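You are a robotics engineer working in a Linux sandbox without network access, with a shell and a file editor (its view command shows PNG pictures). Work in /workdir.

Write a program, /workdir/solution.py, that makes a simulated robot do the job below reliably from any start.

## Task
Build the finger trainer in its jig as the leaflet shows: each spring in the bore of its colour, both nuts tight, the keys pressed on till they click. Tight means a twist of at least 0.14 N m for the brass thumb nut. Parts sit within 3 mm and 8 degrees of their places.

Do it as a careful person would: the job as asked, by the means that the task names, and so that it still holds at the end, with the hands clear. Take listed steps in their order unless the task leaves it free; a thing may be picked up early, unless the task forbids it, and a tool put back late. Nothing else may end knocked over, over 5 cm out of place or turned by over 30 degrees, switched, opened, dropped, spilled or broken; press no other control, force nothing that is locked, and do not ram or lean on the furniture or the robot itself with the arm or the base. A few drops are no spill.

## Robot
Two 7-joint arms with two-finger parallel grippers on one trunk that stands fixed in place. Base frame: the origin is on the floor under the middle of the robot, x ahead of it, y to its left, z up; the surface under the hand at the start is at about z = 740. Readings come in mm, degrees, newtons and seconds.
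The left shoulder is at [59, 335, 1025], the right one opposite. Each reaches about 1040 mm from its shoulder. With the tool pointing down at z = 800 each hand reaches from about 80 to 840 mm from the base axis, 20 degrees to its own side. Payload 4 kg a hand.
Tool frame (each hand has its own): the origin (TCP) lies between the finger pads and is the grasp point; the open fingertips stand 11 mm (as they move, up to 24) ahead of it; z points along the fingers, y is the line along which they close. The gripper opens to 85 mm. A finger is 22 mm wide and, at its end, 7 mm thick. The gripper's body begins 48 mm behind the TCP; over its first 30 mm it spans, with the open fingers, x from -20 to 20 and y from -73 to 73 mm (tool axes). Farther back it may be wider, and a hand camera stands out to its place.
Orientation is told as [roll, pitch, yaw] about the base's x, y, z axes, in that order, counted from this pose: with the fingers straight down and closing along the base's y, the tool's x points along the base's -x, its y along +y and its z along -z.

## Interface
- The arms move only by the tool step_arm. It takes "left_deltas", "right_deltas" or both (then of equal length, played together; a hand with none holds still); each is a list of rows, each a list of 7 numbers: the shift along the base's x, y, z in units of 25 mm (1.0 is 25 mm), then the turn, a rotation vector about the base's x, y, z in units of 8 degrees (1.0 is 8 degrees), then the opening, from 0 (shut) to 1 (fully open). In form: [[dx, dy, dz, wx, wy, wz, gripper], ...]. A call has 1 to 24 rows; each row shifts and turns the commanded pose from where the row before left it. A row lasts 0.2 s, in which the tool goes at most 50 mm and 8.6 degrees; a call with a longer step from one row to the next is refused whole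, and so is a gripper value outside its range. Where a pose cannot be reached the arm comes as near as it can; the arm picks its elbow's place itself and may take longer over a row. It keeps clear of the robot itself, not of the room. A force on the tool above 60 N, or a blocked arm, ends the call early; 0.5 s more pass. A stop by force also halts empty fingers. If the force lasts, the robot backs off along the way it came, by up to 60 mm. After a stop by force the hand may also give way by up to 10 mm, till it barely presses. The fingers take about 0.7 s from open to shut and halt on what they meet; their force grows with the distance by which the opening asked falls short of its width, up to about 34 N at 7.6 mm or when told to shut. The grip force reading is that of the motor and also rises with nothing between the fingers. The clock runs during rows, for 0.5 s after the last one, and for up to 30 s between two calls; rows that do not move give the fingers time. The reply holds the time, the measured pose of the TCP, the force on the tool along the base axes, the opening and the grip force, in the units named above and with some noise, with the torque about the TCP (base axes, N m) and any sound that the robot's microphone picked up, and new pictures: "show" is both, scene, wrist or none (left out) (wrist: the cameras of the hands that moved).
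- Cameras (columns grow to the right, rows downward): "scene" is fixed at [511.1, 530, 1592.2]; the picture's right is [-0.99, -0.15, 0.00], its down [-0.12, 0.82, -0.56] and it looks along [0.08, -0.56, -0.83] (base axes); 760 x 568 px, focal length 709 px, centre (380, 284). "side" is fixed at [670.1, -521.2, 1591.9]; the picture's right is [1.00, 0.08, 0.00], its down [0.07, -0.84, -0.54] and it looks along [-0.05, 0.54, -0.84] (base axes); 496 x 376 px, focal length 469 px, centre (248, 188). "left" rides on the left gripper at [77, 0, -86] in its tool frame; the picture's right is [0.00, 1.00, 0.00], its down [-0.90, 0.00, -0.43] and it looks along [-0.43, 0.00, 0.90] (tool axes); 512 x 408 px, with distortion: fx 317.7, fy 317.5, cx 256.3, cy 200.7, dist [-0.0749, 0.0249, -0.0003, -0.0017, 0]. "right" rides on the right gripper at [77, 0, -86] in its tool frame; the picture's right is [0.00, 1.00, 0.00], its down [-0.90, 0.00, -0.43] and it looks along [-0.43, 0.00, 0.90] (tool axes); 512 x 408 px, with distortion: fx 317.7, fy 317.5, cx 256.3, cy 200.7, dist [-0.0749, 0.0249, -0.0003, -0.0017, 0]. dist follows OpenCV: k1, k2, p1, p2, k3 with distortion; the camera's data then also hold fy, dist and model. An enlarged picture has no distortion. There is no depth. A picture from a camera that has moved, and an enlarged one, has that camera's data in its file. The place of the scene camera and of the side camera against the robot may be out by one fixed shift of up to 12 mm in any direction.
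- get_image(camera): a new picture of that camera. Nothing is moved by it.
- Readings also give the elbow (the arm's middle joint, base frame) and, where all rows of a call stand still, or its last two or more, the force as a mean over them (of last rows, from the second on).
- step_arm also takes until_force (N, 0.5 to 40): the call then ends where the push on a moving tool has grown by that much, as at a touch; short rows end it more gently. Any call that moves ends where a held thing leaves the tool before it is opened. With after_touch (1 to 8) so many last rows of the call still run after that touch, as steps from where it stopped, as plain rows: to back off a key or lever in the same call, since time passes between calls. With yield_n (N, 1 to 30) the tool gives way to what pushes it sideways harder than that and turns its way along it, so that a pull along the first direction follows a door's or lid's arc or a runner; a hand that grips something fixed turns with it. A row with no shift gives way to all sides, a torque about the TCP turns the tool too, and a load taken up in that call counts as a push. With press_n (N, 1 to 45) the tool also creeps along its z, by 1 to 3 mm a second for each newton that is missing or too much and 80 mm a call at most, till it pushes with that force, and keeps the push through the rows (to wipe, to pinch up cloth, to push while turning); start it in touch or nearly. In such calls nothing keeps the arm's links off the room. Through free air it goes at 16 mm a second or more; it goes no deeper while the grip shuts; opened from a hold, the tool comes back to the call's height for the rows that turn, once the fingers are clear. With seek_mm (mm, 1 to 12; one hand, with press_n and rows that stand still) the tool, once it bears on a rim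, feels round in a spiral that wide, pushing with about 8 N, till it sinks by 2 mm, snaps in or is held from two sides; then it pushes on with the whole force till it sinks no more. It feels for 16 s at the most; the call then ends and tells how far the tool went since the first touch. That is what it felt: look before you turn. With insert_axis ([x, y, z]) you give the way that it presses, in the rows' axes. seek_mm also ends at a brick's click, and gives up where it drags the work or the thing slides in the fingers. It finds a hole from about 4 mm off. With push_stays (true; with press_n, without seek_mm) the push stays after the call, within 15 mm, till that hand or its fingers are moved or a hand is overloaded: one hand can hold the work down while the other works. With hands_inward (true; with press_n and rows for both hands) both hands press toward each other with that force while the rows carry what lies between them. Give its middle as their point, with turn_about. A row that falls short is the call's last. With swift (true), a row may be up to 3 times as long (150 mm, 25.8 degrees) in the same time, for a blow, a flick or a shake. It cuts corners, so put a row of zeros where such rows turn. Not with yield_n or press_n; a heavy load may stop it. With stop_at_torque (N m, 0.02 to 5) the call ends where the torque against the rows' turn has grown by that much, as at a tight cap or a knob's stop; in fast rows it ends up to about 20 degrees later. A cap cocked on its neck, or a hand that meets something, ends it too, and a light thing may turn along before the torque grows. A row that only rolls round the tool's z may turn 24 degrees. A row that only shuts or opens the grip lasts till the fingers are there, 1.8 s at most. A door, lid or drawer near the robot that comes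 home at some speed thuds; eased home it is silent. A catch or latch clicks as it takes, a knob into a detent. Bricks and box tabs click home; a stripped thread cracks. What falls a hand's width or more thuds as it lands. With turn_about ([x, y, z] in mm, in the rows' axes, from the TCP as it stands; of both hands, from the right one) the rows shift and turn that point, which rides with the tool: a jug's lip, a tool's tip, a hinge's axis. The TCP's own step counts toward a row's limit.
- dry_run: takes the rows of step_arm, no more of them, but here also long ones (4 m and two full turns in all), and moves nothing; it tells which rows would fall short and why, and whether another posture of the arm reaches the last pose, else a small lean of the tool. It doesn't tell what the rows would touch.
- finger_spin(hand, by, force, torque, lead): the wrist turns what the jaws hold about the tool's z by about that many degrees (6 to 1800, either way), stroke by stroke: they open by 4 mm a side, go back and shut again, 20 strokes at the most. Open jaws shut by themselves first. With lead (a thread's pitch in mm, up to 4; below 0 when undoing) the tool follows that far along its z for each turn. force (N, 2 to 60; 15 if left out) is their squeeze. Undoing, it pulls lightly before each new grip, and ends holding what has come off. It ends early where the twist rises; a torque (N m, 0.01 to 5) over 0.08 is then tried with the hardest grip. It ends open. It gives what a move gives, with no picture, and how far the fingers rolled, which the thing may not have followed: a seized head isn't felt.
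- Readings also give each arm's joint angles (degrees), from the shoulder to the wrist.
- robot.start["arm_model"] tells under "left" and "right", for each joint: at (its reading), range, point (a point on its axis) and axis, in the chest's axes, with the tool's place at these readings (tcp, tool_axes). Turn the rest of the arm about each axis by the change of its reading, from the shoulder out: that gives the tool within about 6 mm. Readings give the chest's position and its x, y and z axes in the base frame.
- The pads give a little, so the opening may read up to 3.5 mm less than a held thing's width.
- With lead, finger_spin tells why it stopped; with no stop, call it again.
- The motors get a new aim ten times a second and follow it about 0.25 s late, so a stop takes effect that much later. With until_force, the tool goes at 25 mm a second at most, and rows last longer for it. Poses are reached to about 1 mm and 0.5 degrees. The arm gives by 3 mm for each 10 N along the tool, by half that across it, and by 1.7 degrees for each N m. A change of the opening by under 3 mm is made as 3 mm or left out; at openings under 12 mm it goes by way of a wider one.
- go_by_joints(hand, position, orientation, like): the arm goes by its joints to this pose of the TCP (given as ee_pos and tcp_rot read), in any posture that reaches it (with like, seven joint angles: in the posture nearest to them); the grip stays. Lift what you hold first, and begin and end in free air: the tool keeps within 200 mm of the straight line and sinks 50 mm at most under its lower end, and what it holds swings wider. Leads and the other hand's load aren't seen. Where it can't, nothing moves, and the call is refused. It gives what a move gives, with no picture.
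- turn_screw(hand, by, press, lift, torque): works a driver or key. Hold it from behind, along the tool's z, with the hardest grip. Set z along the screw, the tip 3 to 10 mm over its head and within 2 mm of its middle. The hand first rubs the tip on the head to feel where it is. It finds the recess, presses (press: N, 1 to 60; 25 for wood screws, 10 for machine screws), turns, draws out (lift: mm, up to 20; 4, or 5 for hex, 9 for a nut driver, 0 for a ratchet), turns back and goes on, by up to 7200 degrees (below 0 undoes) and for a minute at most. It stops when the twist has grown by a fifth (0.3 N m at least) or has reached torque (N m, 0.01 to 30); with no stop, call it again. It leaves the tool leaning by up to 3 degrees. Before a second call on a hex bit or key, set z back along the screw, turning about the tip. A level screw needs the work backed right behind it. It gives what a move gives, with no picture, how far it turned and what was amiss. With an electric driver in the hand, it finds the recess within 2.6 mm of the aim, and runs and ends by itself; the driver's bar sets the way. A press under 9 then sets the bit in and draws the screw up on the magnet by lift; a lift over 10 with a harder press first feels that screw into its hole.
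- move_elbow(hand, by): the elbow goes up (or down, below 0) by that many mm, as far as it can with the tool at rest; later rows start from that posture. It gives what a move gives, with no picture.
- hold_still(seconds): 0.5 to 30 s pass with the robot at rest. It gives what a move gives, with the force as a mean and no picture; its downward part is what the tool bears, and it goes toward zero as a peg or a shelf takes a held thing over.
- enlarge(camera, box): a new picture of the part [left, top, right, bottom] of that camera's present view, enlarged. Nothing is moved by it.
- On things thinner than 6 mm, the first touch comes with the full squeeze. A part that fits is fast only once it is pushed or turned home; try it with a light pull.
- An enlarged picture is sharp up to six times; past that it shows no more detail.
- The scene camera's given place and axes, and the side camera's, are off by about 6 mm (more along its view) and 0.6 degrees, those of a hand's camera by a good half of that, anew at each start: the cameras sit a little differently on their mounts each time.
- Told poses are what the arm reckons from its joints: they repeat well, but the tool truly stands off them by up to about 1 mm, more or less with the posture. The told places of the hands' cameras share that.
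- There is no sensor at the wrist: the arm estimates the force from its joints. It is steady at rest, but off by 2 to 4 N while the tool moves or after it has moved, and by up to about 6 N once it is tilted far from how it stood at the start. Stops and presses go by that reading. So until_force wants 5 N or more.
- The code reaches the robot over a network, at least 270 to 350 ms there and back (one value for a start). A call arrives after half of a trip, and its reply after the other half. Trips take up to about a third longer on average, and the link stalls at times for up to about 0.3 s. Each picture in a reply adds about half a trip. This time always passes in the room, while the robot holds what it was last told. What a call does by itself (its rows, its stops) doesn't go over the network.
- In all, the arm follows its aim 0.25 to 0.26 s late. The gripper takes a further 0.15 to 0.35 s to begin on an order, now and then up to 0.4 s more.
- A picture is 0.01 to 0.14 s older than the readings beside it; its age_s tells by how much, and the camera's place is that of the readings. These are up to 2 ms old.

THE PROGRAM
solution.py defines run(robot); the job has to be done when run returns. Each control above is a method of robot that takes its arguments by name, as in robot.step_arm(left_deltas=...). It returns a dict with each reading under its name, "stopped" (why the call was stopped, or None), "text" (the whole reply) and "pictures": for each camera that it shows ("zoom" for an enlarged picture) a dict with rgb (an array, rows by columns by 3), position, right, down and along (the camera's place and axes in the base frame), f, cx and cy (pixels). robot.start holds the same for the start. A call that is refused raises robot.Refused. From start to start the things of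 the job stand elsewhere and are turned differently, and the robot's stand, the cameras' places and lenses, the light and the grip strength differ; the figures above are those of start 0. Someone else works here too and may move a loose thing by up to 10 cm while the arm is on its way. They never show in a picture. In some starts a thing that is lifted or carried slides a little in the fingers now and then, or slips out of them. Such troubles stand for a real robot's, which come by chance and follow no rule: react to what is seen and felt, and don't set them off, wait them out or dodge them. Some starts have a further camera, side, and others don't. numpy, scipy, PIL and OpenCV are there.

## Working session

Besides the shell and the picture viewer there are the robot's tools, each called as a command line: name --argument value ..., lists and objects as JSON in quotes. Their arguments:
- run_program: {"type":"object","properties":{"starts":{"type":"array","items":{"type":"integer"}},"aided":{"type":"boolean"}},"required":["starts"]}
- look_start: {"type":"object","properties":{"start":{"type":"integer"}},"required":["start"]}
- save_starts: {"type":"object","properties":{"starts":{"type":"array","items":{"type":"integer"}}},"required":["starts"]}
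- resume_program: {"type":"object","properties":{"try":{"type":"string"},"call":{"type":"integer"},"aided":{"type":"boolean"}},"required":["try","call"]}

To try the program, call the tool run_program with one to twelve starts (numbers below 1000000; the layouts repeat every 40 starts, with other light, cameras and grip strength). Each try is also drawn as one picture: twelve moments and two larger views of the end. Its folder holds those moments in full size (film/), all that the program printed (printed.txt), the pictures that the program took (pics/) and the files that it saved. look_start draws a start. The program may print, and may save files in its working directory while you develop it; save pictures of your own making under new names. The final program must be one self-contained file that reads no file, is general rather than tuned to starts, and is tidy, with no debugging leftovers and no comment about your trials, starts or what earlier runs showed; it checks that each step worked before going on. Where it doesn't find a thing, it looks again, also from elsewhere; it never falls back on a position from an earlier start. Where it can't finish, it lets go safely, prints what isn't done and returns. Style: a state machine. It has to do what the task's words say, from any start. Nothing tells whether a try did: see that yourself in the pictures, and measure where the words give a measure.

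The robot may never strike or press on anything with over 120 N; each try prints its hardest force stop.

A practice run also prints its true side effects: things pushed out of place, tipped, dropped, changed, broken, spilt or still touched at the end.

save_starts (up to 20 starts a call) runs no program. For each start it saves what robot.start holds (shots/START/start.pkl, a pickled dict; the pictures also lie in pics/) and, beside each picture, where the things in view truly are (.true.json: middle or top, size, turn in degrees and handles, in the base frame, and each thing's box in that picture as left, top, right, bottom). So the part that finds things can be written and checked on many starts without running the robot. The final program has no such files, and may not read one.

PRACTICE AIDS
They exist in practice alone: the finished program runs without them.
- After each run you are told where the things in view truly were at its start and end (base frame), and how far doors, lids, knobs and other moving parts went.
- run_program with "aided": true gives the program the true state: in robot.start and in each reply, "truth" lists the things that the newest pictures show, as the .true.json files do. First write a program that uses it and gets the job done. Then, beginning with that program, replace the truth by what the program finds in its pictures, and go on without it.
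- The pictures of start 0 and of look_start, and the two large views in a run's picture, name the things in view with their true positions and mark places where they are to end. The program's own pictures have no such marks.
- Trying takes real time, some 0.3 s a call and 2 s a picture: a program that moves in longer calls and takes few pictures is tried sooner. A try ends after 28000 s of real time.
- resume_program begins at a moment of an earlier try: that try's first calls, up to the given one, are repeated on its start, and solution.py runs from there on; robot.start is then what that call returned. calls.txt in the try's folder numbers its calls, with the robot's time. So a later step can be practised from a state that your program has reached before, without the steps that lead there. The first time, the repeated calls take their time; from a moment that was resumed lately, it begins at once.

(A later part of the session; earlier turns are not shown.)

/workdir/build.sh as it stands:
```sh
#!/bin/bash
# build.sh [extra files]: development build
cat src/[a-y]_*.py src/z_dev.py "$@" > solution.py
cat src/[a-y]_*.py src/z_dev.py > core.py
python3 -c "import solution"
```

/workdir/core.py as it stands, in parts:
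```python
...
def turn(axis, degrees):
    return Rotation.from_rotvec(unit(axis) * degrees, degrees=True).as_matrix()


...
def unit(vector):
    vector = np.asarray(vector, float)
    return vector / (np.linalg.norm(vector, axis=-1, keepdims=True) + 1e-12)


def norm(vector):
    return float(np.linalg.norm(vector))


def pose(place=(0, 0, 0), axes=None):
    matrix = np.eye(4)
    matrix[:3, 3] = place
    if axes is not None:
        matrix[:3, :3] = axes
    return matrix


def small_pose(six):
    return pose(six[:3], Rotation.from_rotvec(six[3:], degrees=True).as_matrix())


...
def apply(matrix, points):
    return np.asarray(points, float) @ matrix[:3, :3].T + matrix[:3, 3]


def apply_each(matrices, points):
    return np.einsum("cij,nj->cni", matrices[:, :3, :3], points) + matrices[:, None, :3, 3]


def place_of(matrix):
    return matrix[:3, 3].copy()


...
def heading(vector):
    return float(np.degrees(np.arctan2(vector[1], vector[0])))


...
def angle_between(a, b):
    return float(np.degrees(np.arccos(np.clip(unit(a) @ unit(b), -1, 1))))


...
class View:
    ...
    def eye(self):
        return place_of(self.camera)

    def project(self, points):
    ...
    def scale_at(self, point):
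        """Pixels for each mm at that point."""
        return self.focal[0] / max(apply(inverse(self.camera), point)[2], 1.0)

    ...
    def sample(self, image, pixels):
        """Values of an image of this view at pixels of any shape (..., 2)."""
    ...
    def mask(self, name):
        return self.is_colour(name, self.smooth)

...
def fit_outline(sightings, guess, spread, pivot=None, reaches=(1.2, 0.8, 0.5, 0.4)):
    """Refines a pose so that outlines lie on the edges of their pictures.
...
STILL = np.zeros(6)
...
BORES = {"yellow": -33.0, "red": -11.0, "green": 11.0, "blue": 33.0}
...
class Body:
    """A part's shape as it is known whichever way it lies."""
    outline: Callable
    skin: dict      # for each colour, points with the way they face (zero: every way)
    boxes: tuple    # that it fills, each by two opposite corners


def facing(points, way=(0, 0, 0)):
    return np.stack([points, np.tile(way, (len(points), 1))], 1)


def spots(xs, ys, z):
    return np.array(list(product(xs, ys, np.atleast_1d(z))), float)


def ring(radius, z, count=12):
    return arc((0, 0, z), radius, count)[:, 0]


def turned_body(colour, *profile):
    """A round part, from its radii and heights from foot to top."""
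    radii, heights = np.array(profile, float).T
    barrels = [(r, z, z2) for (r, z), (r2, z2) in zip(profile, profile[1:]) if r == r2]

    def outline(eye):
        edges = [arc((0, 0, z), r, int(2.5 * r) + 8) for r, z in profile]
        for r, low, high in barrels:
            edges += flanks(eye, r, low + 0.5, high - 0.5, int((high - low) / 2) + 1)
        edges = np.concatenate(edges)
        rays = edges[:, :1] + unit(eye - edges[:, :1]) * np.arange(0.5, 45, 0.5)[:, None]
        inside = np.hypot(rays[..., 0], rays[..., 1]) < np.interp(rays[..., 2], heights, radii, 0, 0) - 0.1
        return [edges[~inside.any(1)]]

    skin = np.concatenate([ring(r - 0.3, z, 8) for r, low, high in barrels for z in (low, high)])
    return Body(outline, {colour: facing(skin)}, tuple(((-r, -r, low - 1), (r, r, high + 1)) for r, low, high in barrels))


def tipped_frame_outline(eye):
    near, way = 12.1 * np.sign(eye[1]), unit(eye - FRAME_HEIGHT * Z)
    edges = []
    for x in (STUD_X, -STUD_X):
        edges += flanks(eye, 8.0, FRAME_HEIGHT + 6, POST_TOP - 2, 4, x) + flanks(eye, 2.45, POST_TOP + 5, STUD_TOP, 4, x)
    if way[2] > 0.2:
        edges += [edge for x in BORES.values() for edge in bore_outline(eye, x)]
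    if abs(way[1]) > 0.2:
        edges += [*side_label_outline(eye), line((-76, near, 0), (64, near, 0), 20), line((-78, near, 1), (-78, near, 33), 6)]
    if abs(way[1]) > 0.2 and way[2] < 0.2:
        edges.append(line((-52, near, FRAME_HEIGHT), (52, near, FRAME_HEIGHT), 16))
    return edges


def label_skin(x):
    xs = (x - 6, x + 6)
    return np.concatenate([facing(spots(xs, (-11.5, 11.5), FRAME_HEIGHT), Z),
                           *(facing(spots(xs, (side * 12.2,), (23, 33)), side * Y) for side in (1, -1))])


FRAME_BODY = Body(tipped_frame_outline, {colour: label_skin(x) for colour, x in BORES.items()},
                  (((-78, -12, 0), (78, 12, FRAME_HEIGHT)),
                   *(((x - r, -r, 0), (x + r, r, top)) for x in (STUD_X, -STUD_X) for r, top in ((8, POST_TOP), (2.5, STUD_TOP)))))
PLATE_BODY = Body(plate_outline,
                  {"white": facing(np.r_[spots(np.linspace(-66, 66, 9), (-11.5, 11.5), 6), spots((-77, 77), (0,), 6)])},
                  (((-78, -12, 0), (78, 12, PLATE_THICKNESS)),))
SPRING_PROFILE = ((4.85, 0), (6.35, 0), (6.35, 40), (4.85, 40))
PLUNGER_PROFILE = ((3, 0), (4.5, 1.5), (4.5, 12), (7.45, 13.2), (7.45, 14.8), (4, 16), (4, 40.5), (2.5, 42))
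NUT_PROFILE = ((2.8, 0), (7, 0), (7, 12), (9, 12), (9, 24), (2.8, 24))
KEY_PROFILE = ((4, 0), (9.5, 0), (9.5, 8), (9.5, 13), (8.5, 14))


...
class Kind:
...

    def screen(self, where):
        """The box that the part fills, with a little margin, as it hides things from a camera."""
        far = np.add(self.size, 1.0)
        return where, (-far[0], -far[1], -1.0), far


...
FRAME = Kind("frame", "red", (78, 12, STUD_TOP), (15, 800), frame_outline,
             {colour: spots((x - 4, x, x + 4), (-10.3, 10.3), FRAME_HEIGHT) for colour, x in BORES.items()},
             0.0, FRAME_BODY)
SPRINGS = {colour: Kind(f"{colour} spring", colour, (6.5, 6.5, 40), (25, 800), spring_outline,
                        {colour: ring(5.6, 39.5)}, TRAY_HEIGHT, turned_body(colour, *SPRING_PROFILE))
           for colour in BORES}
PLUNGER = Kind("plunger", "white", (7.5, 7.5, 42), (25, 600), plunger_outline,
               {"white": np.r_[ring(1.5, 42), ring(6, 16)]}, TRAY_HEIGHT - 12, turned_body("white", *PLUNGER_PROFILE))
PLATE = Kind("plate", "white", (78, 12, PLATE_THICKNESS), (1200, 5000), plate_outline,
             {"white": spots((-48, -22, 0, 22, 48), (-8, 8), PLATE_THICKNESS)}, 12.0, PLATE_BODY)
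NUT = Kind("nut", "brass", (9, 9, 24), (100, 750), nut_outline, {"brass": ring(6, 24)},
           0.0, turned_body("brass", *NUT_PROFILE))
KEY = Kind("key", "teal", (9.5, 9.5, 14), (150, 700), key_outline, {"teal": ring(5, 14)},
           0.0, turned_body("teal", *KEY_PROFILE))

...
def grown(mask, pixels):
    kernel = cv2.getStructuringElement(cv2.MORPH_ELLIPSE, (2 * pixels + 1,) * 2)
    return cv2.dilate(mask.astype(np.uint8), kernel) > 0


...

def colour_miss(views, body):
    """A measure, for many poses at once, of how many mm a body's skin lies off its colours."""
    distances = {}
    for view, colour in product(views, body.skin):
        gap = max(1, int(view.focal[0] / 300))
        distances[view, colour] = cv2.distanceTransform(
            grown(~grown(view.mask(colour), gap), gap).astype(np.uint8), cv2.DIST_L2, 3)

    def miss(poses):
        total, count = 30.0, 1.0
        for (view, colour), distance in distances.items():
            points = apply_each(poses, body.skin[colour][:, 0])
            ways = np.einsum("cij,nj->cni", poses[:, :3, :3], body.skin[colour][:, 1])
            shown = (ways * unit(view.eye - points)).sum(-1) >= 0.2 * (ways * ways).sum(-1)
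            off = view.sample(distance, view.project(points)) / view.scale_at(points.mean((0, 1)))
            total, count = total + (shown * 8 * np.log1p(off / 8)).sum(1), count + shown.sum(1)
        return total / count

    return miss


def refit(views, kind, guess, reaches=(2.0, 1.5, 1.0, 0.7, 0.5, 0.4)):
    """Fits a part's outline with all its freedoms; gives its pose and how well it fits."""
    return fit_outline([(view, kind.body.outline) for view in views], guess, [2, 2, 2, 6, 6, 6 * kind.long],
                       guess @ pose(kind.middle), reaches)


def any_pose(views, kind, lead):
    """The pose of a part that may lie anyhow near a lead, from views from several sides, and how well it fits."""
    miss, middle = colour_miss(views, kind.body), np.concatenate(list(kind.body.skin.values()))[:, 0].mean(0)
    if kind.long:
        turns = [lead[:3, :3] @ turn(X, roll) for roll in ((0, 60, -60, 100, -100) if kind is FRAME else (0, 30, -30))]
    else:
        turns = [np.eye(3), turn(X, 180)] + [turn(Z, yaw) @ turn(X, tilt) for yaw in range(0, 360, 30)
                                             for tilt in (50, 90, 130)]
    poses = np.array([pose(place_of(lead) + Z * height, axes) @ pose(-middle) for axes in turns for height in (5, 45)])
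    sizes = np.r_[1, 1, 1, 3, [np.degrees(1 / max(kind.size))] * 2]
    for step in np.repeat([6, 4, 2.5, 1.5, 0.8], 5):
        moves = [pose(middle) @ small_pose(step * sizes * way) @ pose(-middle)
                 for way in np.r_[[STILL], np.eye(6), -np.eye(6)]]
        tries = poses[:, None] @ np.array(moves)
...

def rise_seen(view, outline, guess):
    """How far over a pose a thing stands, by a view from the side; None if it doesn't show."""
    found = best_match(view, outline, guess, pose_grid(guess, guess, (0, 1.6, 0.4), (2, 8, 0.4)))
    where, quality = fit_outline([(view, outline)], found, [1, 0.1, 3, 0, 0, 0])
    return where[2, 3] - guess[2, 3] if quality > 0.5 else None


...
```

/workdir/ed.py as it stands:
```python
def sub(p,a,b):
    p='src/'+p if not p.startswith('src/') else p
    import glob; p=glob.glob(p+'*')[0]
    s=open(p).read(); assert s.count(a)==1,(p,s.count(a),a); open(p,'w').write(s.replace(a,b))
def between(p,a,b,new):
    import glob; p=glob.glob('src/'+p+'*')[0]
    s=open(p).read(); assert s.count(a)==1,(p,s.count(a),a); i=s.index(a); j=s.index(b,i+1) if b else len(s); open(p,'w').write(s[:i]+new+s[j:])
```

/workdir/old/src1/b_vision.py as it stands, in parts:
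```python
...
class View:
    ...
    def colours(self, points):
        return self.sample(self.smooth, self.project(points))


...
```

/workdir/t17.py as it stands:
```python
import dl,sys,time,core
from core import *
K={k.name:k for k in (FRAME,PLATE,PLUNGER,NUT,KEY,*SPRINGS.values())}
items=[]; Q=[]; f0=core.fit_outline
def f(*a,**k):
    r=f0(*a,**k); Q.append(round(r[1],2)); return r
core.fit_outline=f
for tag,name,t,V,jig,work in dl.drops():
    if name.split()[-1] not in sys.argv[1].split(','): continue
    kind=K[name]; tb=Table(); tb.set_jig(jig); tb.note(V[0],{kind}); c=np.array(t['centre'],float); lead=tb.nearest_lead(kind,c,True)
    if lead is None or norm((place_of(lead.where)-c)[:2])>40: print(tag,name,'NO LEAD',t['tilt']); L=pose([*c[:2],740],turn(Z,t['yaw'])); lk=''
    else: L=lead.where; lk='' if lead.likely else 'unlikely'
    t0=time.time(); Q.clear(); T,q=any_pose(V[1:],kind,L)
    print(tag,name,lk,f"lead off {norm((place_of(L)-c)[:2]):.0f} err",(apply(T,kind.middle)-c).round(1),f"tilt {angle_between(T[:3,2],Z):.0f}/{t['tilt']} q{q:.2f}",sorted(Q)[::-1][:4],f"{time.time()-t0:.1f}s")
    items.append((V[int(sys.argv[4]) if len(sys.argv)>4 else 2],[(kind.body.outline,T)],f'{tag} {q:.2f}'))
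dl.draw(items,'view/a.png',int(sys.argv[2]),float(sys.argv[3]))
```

View /workdir/view/a.png

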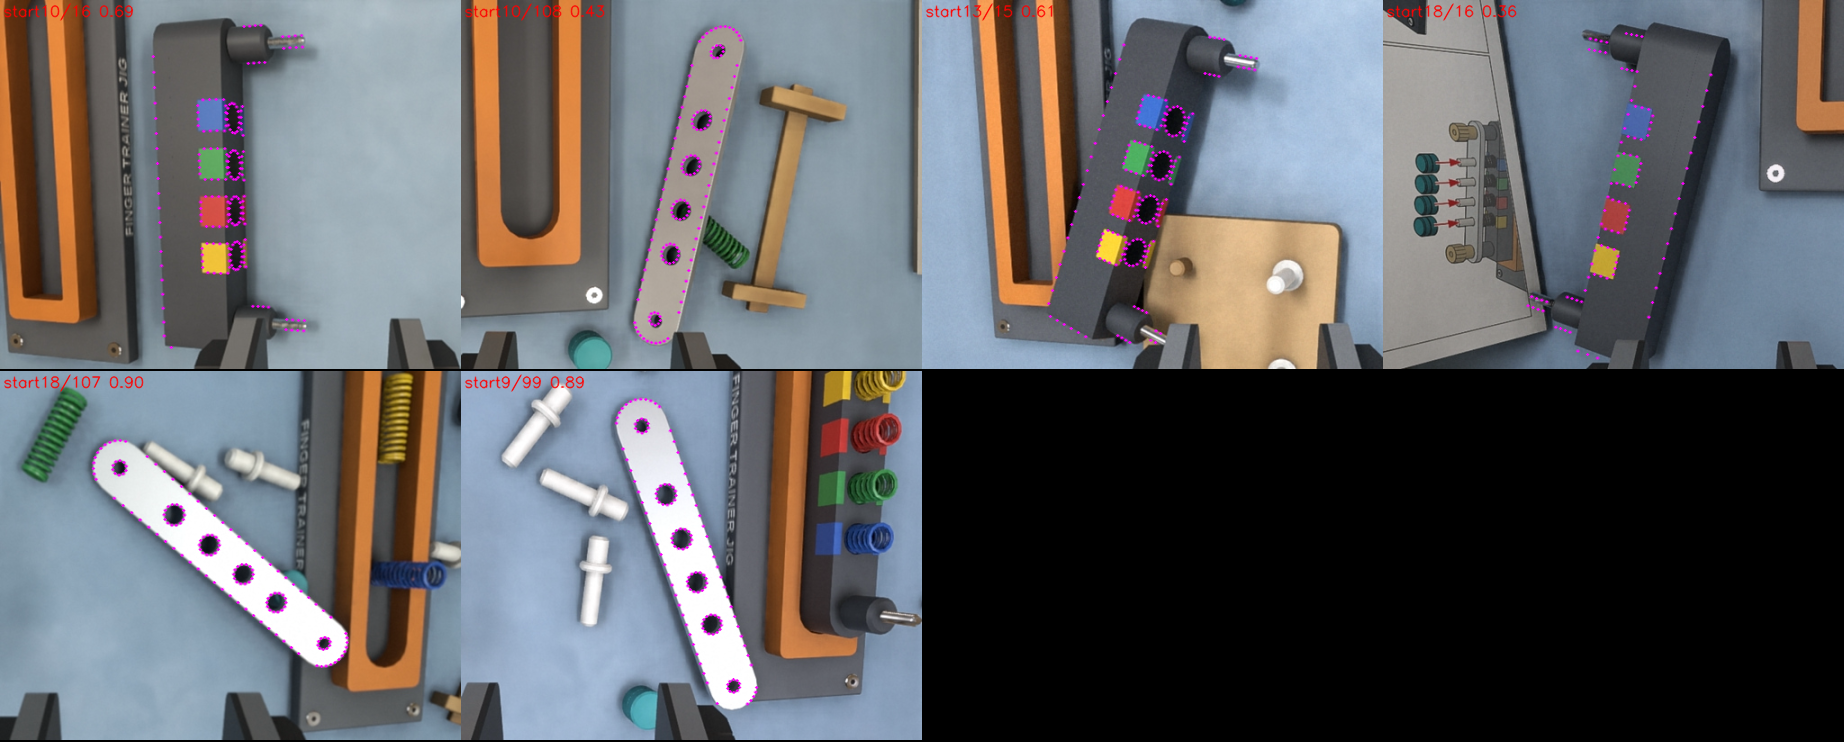

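```bash
cd /workdir && python3 - <<'E'
from ed import *
sub('d','''    skin: dict      # for each colour, points with the way they face (zero: every way)
    boxes: tuple    # that it fills, each by two opposite corners
''','''    skin: dict          # for each colour, points with the way they face (zero: every way)
    rests: dict         # the tilts at which it may rest on the table, each with its middle's height
    hinge: np.ndarray   # the one of its axes that stays level as it tips over
''')
sub('d','def turned_body(colour, *profile):','def turned_body(colour, rests, profile):')
between('d','''    skin = np.concatenate([ring(r - 0.3''','def tipped_frame_outline','''    skin = np.concatenate([ring(r - 0.3, z, 8) for r, low, high in barrels for z in (low, high)])
    return Body(outline, {colour: facing(skin)}, rests, Y)


''')
between('d','FRAME_BODY = Body(','','''FRAME_BODY = Body(tipped_frame_outline, {colour: label_skin(x) for colour, x in BORES.items()},
                  {0: 35, 90: 12, -90: 12}, X)
PLATE_SKIN = np.r_[spots(np.linspace(-66, 66, 9), (-11.5, 11.5), 6), spots((-77, 77), (0,), 6)]
PLATE_BODY = Body(plate_outline, {"white": facing(PLATE_SKIN)}, {0: 3}, Y)
SPRING_BODIES = {colour: turned_body(colour, {0: 20, 90: 6.4}, ((4.85, 0), (6.35, 0), (6.35, 40), (4.85, 40)))
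                 for colour in BORES}
PLUNGER_BODY = turned_body("white", {0: 21, 97: 6.6}, ((3, 0), (4.5, 1.5), (4.5, 12), (7.45, 13.2), (7.45, 14.8),
                                                       (4, 16), (4, 40.5), (2.5, 42)))
NUT_BODY = turned_body("brass", {0: 12, 90: 9, 180: 12}, ((2.8, 0), (7, 0), (7, 12), (9, 12), (9, 24), (2.8, 24)))
KEY_BODY = turned_body("teal", {0: 7, 90: 9.5, 180: 7}, ((4, 0), (9.5, 0), (9.5, 8), (9.5, 13), (8.5, 14)))
''')
sub('e','turned_body(colour, *SPRING_PROFILE))','SPRING_BODIES[colour])')
sub('e','turned_body("white", *PLUNGER_PROFILE))','PLUNGER_BODY)')
sub('e','''{"brass": ring(6, 24)},
           0.0, turned_body("brass", *NUT_PROFILE))''','''{"brass": ring(6, 24)}, 0.0, NUT_BODY)''')
sub('e','''{"teal": ring(5, 14)},
           0.0, turned_body("teal", *KEY_PROFILE))''','''{"teal": ring(5, 14)}, 0.0, KEY_BODY)''')
sub('e','''    def screen(self, where):''','''    def resting(self, place, yaw, tilt):
        """The pose in which it rests at that tilt, with its middle over a place on the table."""
        axes = turn(Z, yaw) @ turn(self.body.hinge, tilt)
        return pose(place + Z * self.body.rests[tilt], axes) @ pose(-self.middle)

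    def screen(self, where):''')
between('e','def colour_miss(','def rise_seen','''def colour_miss(views, body):
    """A measure, for many poses at once, of how far a body's skin lies off its colours, and how widely it spreads."""
    distances = {}
    for view, colour in product(views, body.skin):
        gap = max(1, int(view.focal[0] / 300))
        distances[view, colour] = cv2.distanceTransform(
            grown(~grown(view.mask(colour), gap), gap).astype(np.uint8), cv2.DIST_L2, 3)

    def miss(poses):
        total, count, spread = 30.0, 1.0, 0.0
        for (view, colour), distance in distances.items():
            points = apply_each(poses, body.skin[colour][:, 0])
            ways = np.einsum("cij,nj->cni", poses[:, :3, :3], body.skin[colour][:, 1])
            shown = (ways * unit(view.eye - points)).sum(-1) >= 0.2 * (ways * ways).sum(-1)
            pixels, scale = view.project(points), view.scale_at(points.mean((0, 1)))
            off = view.sample(distance, pixels) / scale
            total, count = total + (shown * 8 * np.log1p(off / 8)).sum(1), count + shown.sum(1)
            spread = spread + np.sqrt(pixels.var(1).sum(1)) * np.linalg.norm(points.mean(1) - view.eye, axis=1) / view.focal[0]
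        return total / count, spread / len(distances)

    return miss


def refit(views, kind, guess, spread):
    """Fits the outline of a part that may lie anyhow; the spread is in the base's axes."""
    reaches = (4.0, 3.0) * kind.long + (2.0, 1.5, 1.0, 0.7, 0.5, 0.4)
    return fit_outline([(view, kind.body.outline) for view in views], guess, spread,
                       pose(apply(guess, kind.middle)), reaches)


def spun_level(kind, where):
    """The same pose, with a round part turned about its own axis till its y is level."""
    if kind.long:
        return where
    return pose(place_of(where), turn(Z, heading(where[:3, 2])) @ turn(Y, angle_between(where[:3, 2], Z)))


def rough_poses(kind, lead, miss):
    """A few unlike poses near a lead at which the part's skin fills its colours."""
    middle = np.concatenate(list(kind.body.skin.values()))[:, 0].mean(0)
    if kind.long:
        turns = [lead[:3, :3] @ turn(X, roll) for roll in ((0, 60, -60, 100, -100) if kind is FRAME else (0, 30, -30))]
    else:
        turns = [np.eye(3), turn(X, 180)] + [turn(Z, yaw) @ turn(X, tilt) for yaw in range(0, 360, 30)
                                             for tilt in (50, 90, 130)]
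    poses = np.array([pose(place_of(lead) + Z * height, axes) @ pose(-middle) for axes in turns for height in (5, 45)])
    sizes = np.r_[1, 1, 1, 3, [np.degrees(1 / max(kind.size))] * 2]
    for step in np.repeat([6, 4, 2.5, 1.5, 0.8], 5):
        moves = [pose(middle) @ small_pose(step * sizes * way) @ pose(-middle)
                 for way in np.r_[[STILL], np.eye(6), -np.eye(6)]]
        tries = poses[:, None] @ np.array(moves)
        off, spread = miss(tries.reshape(-1, 4, 4))
        costs = (off - 0.2 * spread).reshape(len(poses), -1)
        poses = tries[np.arange(len(poses)), costs.argmin(1)]
    unlike = []
    for where in poses[np.argsort(costs.min(1))]:
        if all(angle_between(where[:3, 2], other[:3, 2]) > 20 or norm(apply(where, middle) - apply(other, middle)) > 5
               for other in unlike):
            unlike.append(where)
    return [spun_level(kind, where) for where in unlike[:8]]


def any_pose(views, kind, lead, table_height):
    """Poses that a part near a lead may have, each with how well it fits views from several sides; the best first."""
    miss, fits = colour_miss(views, kind.body), []
    for rough in rough_poses(kind, lead, miss):
        where, quality = refit(views, kind, rough, [2, 2, 2, 6, 6, 6])
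        place = apply(where, kind.middle) * [1, 1, 0] + Z * table_height
        yaw = heading(spun_level(kind, where)[:3, :3] @ kind.body.hinge) - heading(kind.body.hinge)
        at_rest = min((kind.resting(place, yaw, tilt) for tilt in kind.body.rests),
                      key=lambda other: angle_between(other[:3, 2], where[:3, 2]))
        at_rest, quality_at_rest = refit(views, kind, at_rest, [2, 2, 0.3, 0, 0, 6])
        fits += [(spun_level(kind, where), quality), (at_rest, quality_at_rest + 0.08)]
    off, spread = miss(np.array([where for where, _ in fits]))
    merits = np.array([quality for _, quality in fits]) - off / 5
    return [(fits[k][0], merits[k]) for k in np.argsort(-merits - spread / 25)]


''')
E
./build.sh; sed -i 's/T,q=any_pose(V\[1:\],kind,L)/R=any_pose(V[1:],kind,L,tb.height); T,q=R[0]; Q[:]=[round(m,2) for w,m in R if angle_between(w[:3,2],T[:3,2])>20][:2]/' t17.py; python3 t17.py spring,plunger,frame,plate,key,nut 7 0.55 | cut -c1-150
```

```text
start10/16 frame  lead off 15 err [-0.8  0.4  0.5] tilt 90/90 q0.76 [np.float64(0.44), np.float64(0.33)] 1.1s
start10/26 blue spring  lead off 2 err [-0.8  0.1 -0.2] tilt 90/90 q0.57 [np.float64(0.57), np.float64(0.56)] 1.3s
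start10/36 green spring  lead off 3 err [ 1.  -0.3 -0.5] tilt 90/90 q0.43 [np.float64(0.42), np.float64(0.38)] 1.2s
start10/46 red spring  lead off 2 err [-0.4  0.5 -0.2] tilt 90/90 q0.51 [np.float64(0.51), np.float64(0.5)] 1.2s
start10/56 yellow spring  lead off 2 err [-0.9 -0.1 -0.8] tilt 90/90 q0.55 [np.float64(0.55), np.float64(0.55)] 1.2s
start10/66 plunger  lead off 1 err [-0.2  0.8  0.8] tilt 97/97 q0.72 [np.float64(0.26), np.float64(0.24)] 2.2s
start10/76 plunger unlikely lead off 20 err [-0.7  0.8  0.9] tilt 97/97 q0.80 [np.float64(0.26), np.float64(0.18)] 2.2s
start10/87 plunger NO LEAD 97
start10/87 plunger  lead off 0 err [-0.7  0.7  1.3] tilt 97/97 q0.68 [np.float64(0.3), np.float64(0.26)] 2.2s
start10/97 plunger  lead off 3 err [0.  0.4 0.1] tilt 97/97 q0.86 [np.float64(0.36), np.float64(0.35)] 2.1s
start10/108 plate NO LEAD 46
start10/108 plate  lead off 0 err [ 1.6 -0.5 -0.6] tilt 45/46 q0.71 [np.float64(0.21), np.float64(0.17)] 0.6s
start10/124 nut  lead off 2 err [ 1.  -0.6 -0.2] tilt 90/90 q0.69 [np.float64(0.4), np.float64(0.36)] 1.6s
start11/81 nut unlikely lead off 1 err [ 0.3 -0.2  1. ] tilt 0/0 q0.84 [np.float64(0.27), np.float64(0.22)] 1.3s
start11/94 nut  lead off 1 err [ 0.  -0.7  1. ] tilt 90/90 q0.64 [np.float64(0.4), np.float64(0.39)] 1.5s
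start11/104 key  lead off 1 err [ 0.2 -0.6  0.7] tilt 180/180 q0.71 [np.float64(0.53), np.float64(0.5)] 1.5s
start11/114 key  lead off 2 err [-0.4 -0.7  1.5] tilt 90/90 q0.69 [np.float64(0.52), np.float64(0.51)] 1.5s
start11/124 key  lead off 1 err [-0.5 -0.7  1.2] tilt 180/180 q0.81 [np.float64(0.7), np.float64(0.62)] 1.6s
start11/134 key  lead off 1 err [ 0.2 -0.6  1.1] tilt 90/90 q0.78 [np.float64(0.62), np.float64(0.52)] 1.6s
start13/15 frame  lead off 4 err [ 0.1  0.8 -0.2] tilt 73/73 q0.61 [np.float64(0.12), np.float64(-0.09)] 1.0s
start13/25 blue spring  lead off 3 err [-0.2  0.1 -1. ] tilt 92/90 q0.41 [np.float64(0.41), np.float64(0.39)] 1.1s
start18/16 frame  lead off 19 err [ 0.1  0.5 -0. ] tilt 90/90 q0.87 [np.float64(0.31), np.float64(0.05)] 1.0s
start18/26 blue spring NO LEAD 0
start18/26 blue spring  lead off 0 err [0.4 0.6 0.2] tilt 0/0 q0.76 [np.float64(0.76), np.float64(-0.46)] 0.9s
start18/36 green spring  lead off 2 err [-0.2  1.1 -0.8] tilt 90/90 q0.51 [np.float64(0.51), np.float64(0.51)] 1.1s
start18/46 red spring  lead off 1 err [-0.1  0.3 -0.1] tilt 0/0 q0.87 [np.float64(0.77), np.float64(0.45)] 1.1s
start18/56 yellow spring NO LEAD 90
start18/56 yellow spring  lead off 0 err [-0.3  0.3 -0.8] tilt 89/90 q0.43 [np.float64(0.43), np.float64(0.23)] 1.2s
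start18/66 plunger  lead off 3 err [-0.5  0.8  0.2] tilt 97/97 q0.85 [np.float64(0.39), np.float64(0.36)] 2.1s
start18/76 plunger  lead off 1 err [-0.5  0.1  0.7] tilt 97/97 q0.89 [np.float64(0.36), np.float64(0.34)] 2.2s
start18/87 plunger  lead off 2 err [0.4 0.7 0.6] tilt 97/97 q0.88 [np.float64(0.41), np.float64(0.39)] 2.1s
start18/97 plunger  lead off 2 err [ 0.   0.7 -0.2] tilt 69/69 q0.76 [np.float64(0.33), np.float64(0.32)] 2.0s
start18/107 plate  lead off 4 err [0.1 0.3 0. ] tilt 14/14 q0.90 [] 0.5s
start18/119 nut  lead off 2 err [0.3 0.6 0.6] tilt 0/0 q0.71 [np.float64(0.21), np.float64(0.19)] 1.2s
start18/129 nut  lead off 1 err [0.  0.7 0.4] tilt 90/90 q0.66 [np.float64(0.44), np.float64(0.39)] 1.5s
start18/139 key  lead off 0 err [0.5 0.5 0.3] tilt 0/0 q0.91 [np.float64(0.68), np.float64(0.65)] 1.4s
start18/149 key  lead off 1 err [0.1 0.7 0.7] tilt 0/0 q0.76 [np.float64(0.57), np.float64(0.57)] 1.5s
start18/159 key  lead off 2 err [0.4 0.3 0.7] tilt 90/90 q0.60 [np.float64(0.6), np.float64(0.59)] 1.5s
start18/201 key  lead off 2 err [0.3 0.1 0.8] tilt 90/90 q0.83 [np.float64(0.67), np.float64(0.59)] 1.5s
start9/53 plunger  lead off 3 err [0.7 0.4 0.7] tilt 97/97 q0.77 [np.float64(0.29), np.float64(0.26)] 2.0s
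start9/63 plunger  lead off 3 err [0.8 0.2 0.8] tilt 97/97 q0.81 [np.float64(0.44), np.float64(0.41)] 2.0s
start9/75 plunger NO LEAD 97
start9/75 plunger  lead off 0 err [0.9 0.4 1.2] tilt 97/97 q0.81 [np.float64(0.31), np.float64(0.27)] 2.0s
start9/85 plunger  lead off 3 err [0.6 0.7 1.4] tilt 97/97 q0.73 [np.float64(0.32), np.float64(0.3)] 2.0s
start9/99 plate  lead off 1 err [ 1.1 -0.1  0.8] tilt 10/9 q0.89 [np.float64(0.25), np.float64(-0.04)] 0.5s
start9/109 nut  lead off 0 err [ 1.2 -0.2  1.3] tilt 90/90 q0.69 [np.float64(0.52), np.float64(0.3)] 1.5s
start9/122 nut  lead off 2 err [ 1.3 -0.4  1.2] tilt 0/0 q0.69 [np.float64(0.19), np.float64(0.19)] 1.0s
start9/132 key  lead off 1 err [0.3 0.2 1. ] tilt 180/180 q0.76 [np.float64(0.61), np.float64(0.6)] 1.5s
start9/142 key  lead off 1 err [0.3 0.6 0.7] tilt 90/90 q0.71 [np.float64(0.64), np.float64(0.56)] 1.4s
start9/152 key  lead off 1 err [0.4 0.4 1.7] tilt 90/90 q0.52 [np.float64(0.46), np.float64(0.4)] 1.5s
start9/162 key  lead off 1 err [ 0.7 -0.1  1.6] tilt 0/0 q0.95 [np.float64(0.72), np.float64(0.63)] 1.5s
```

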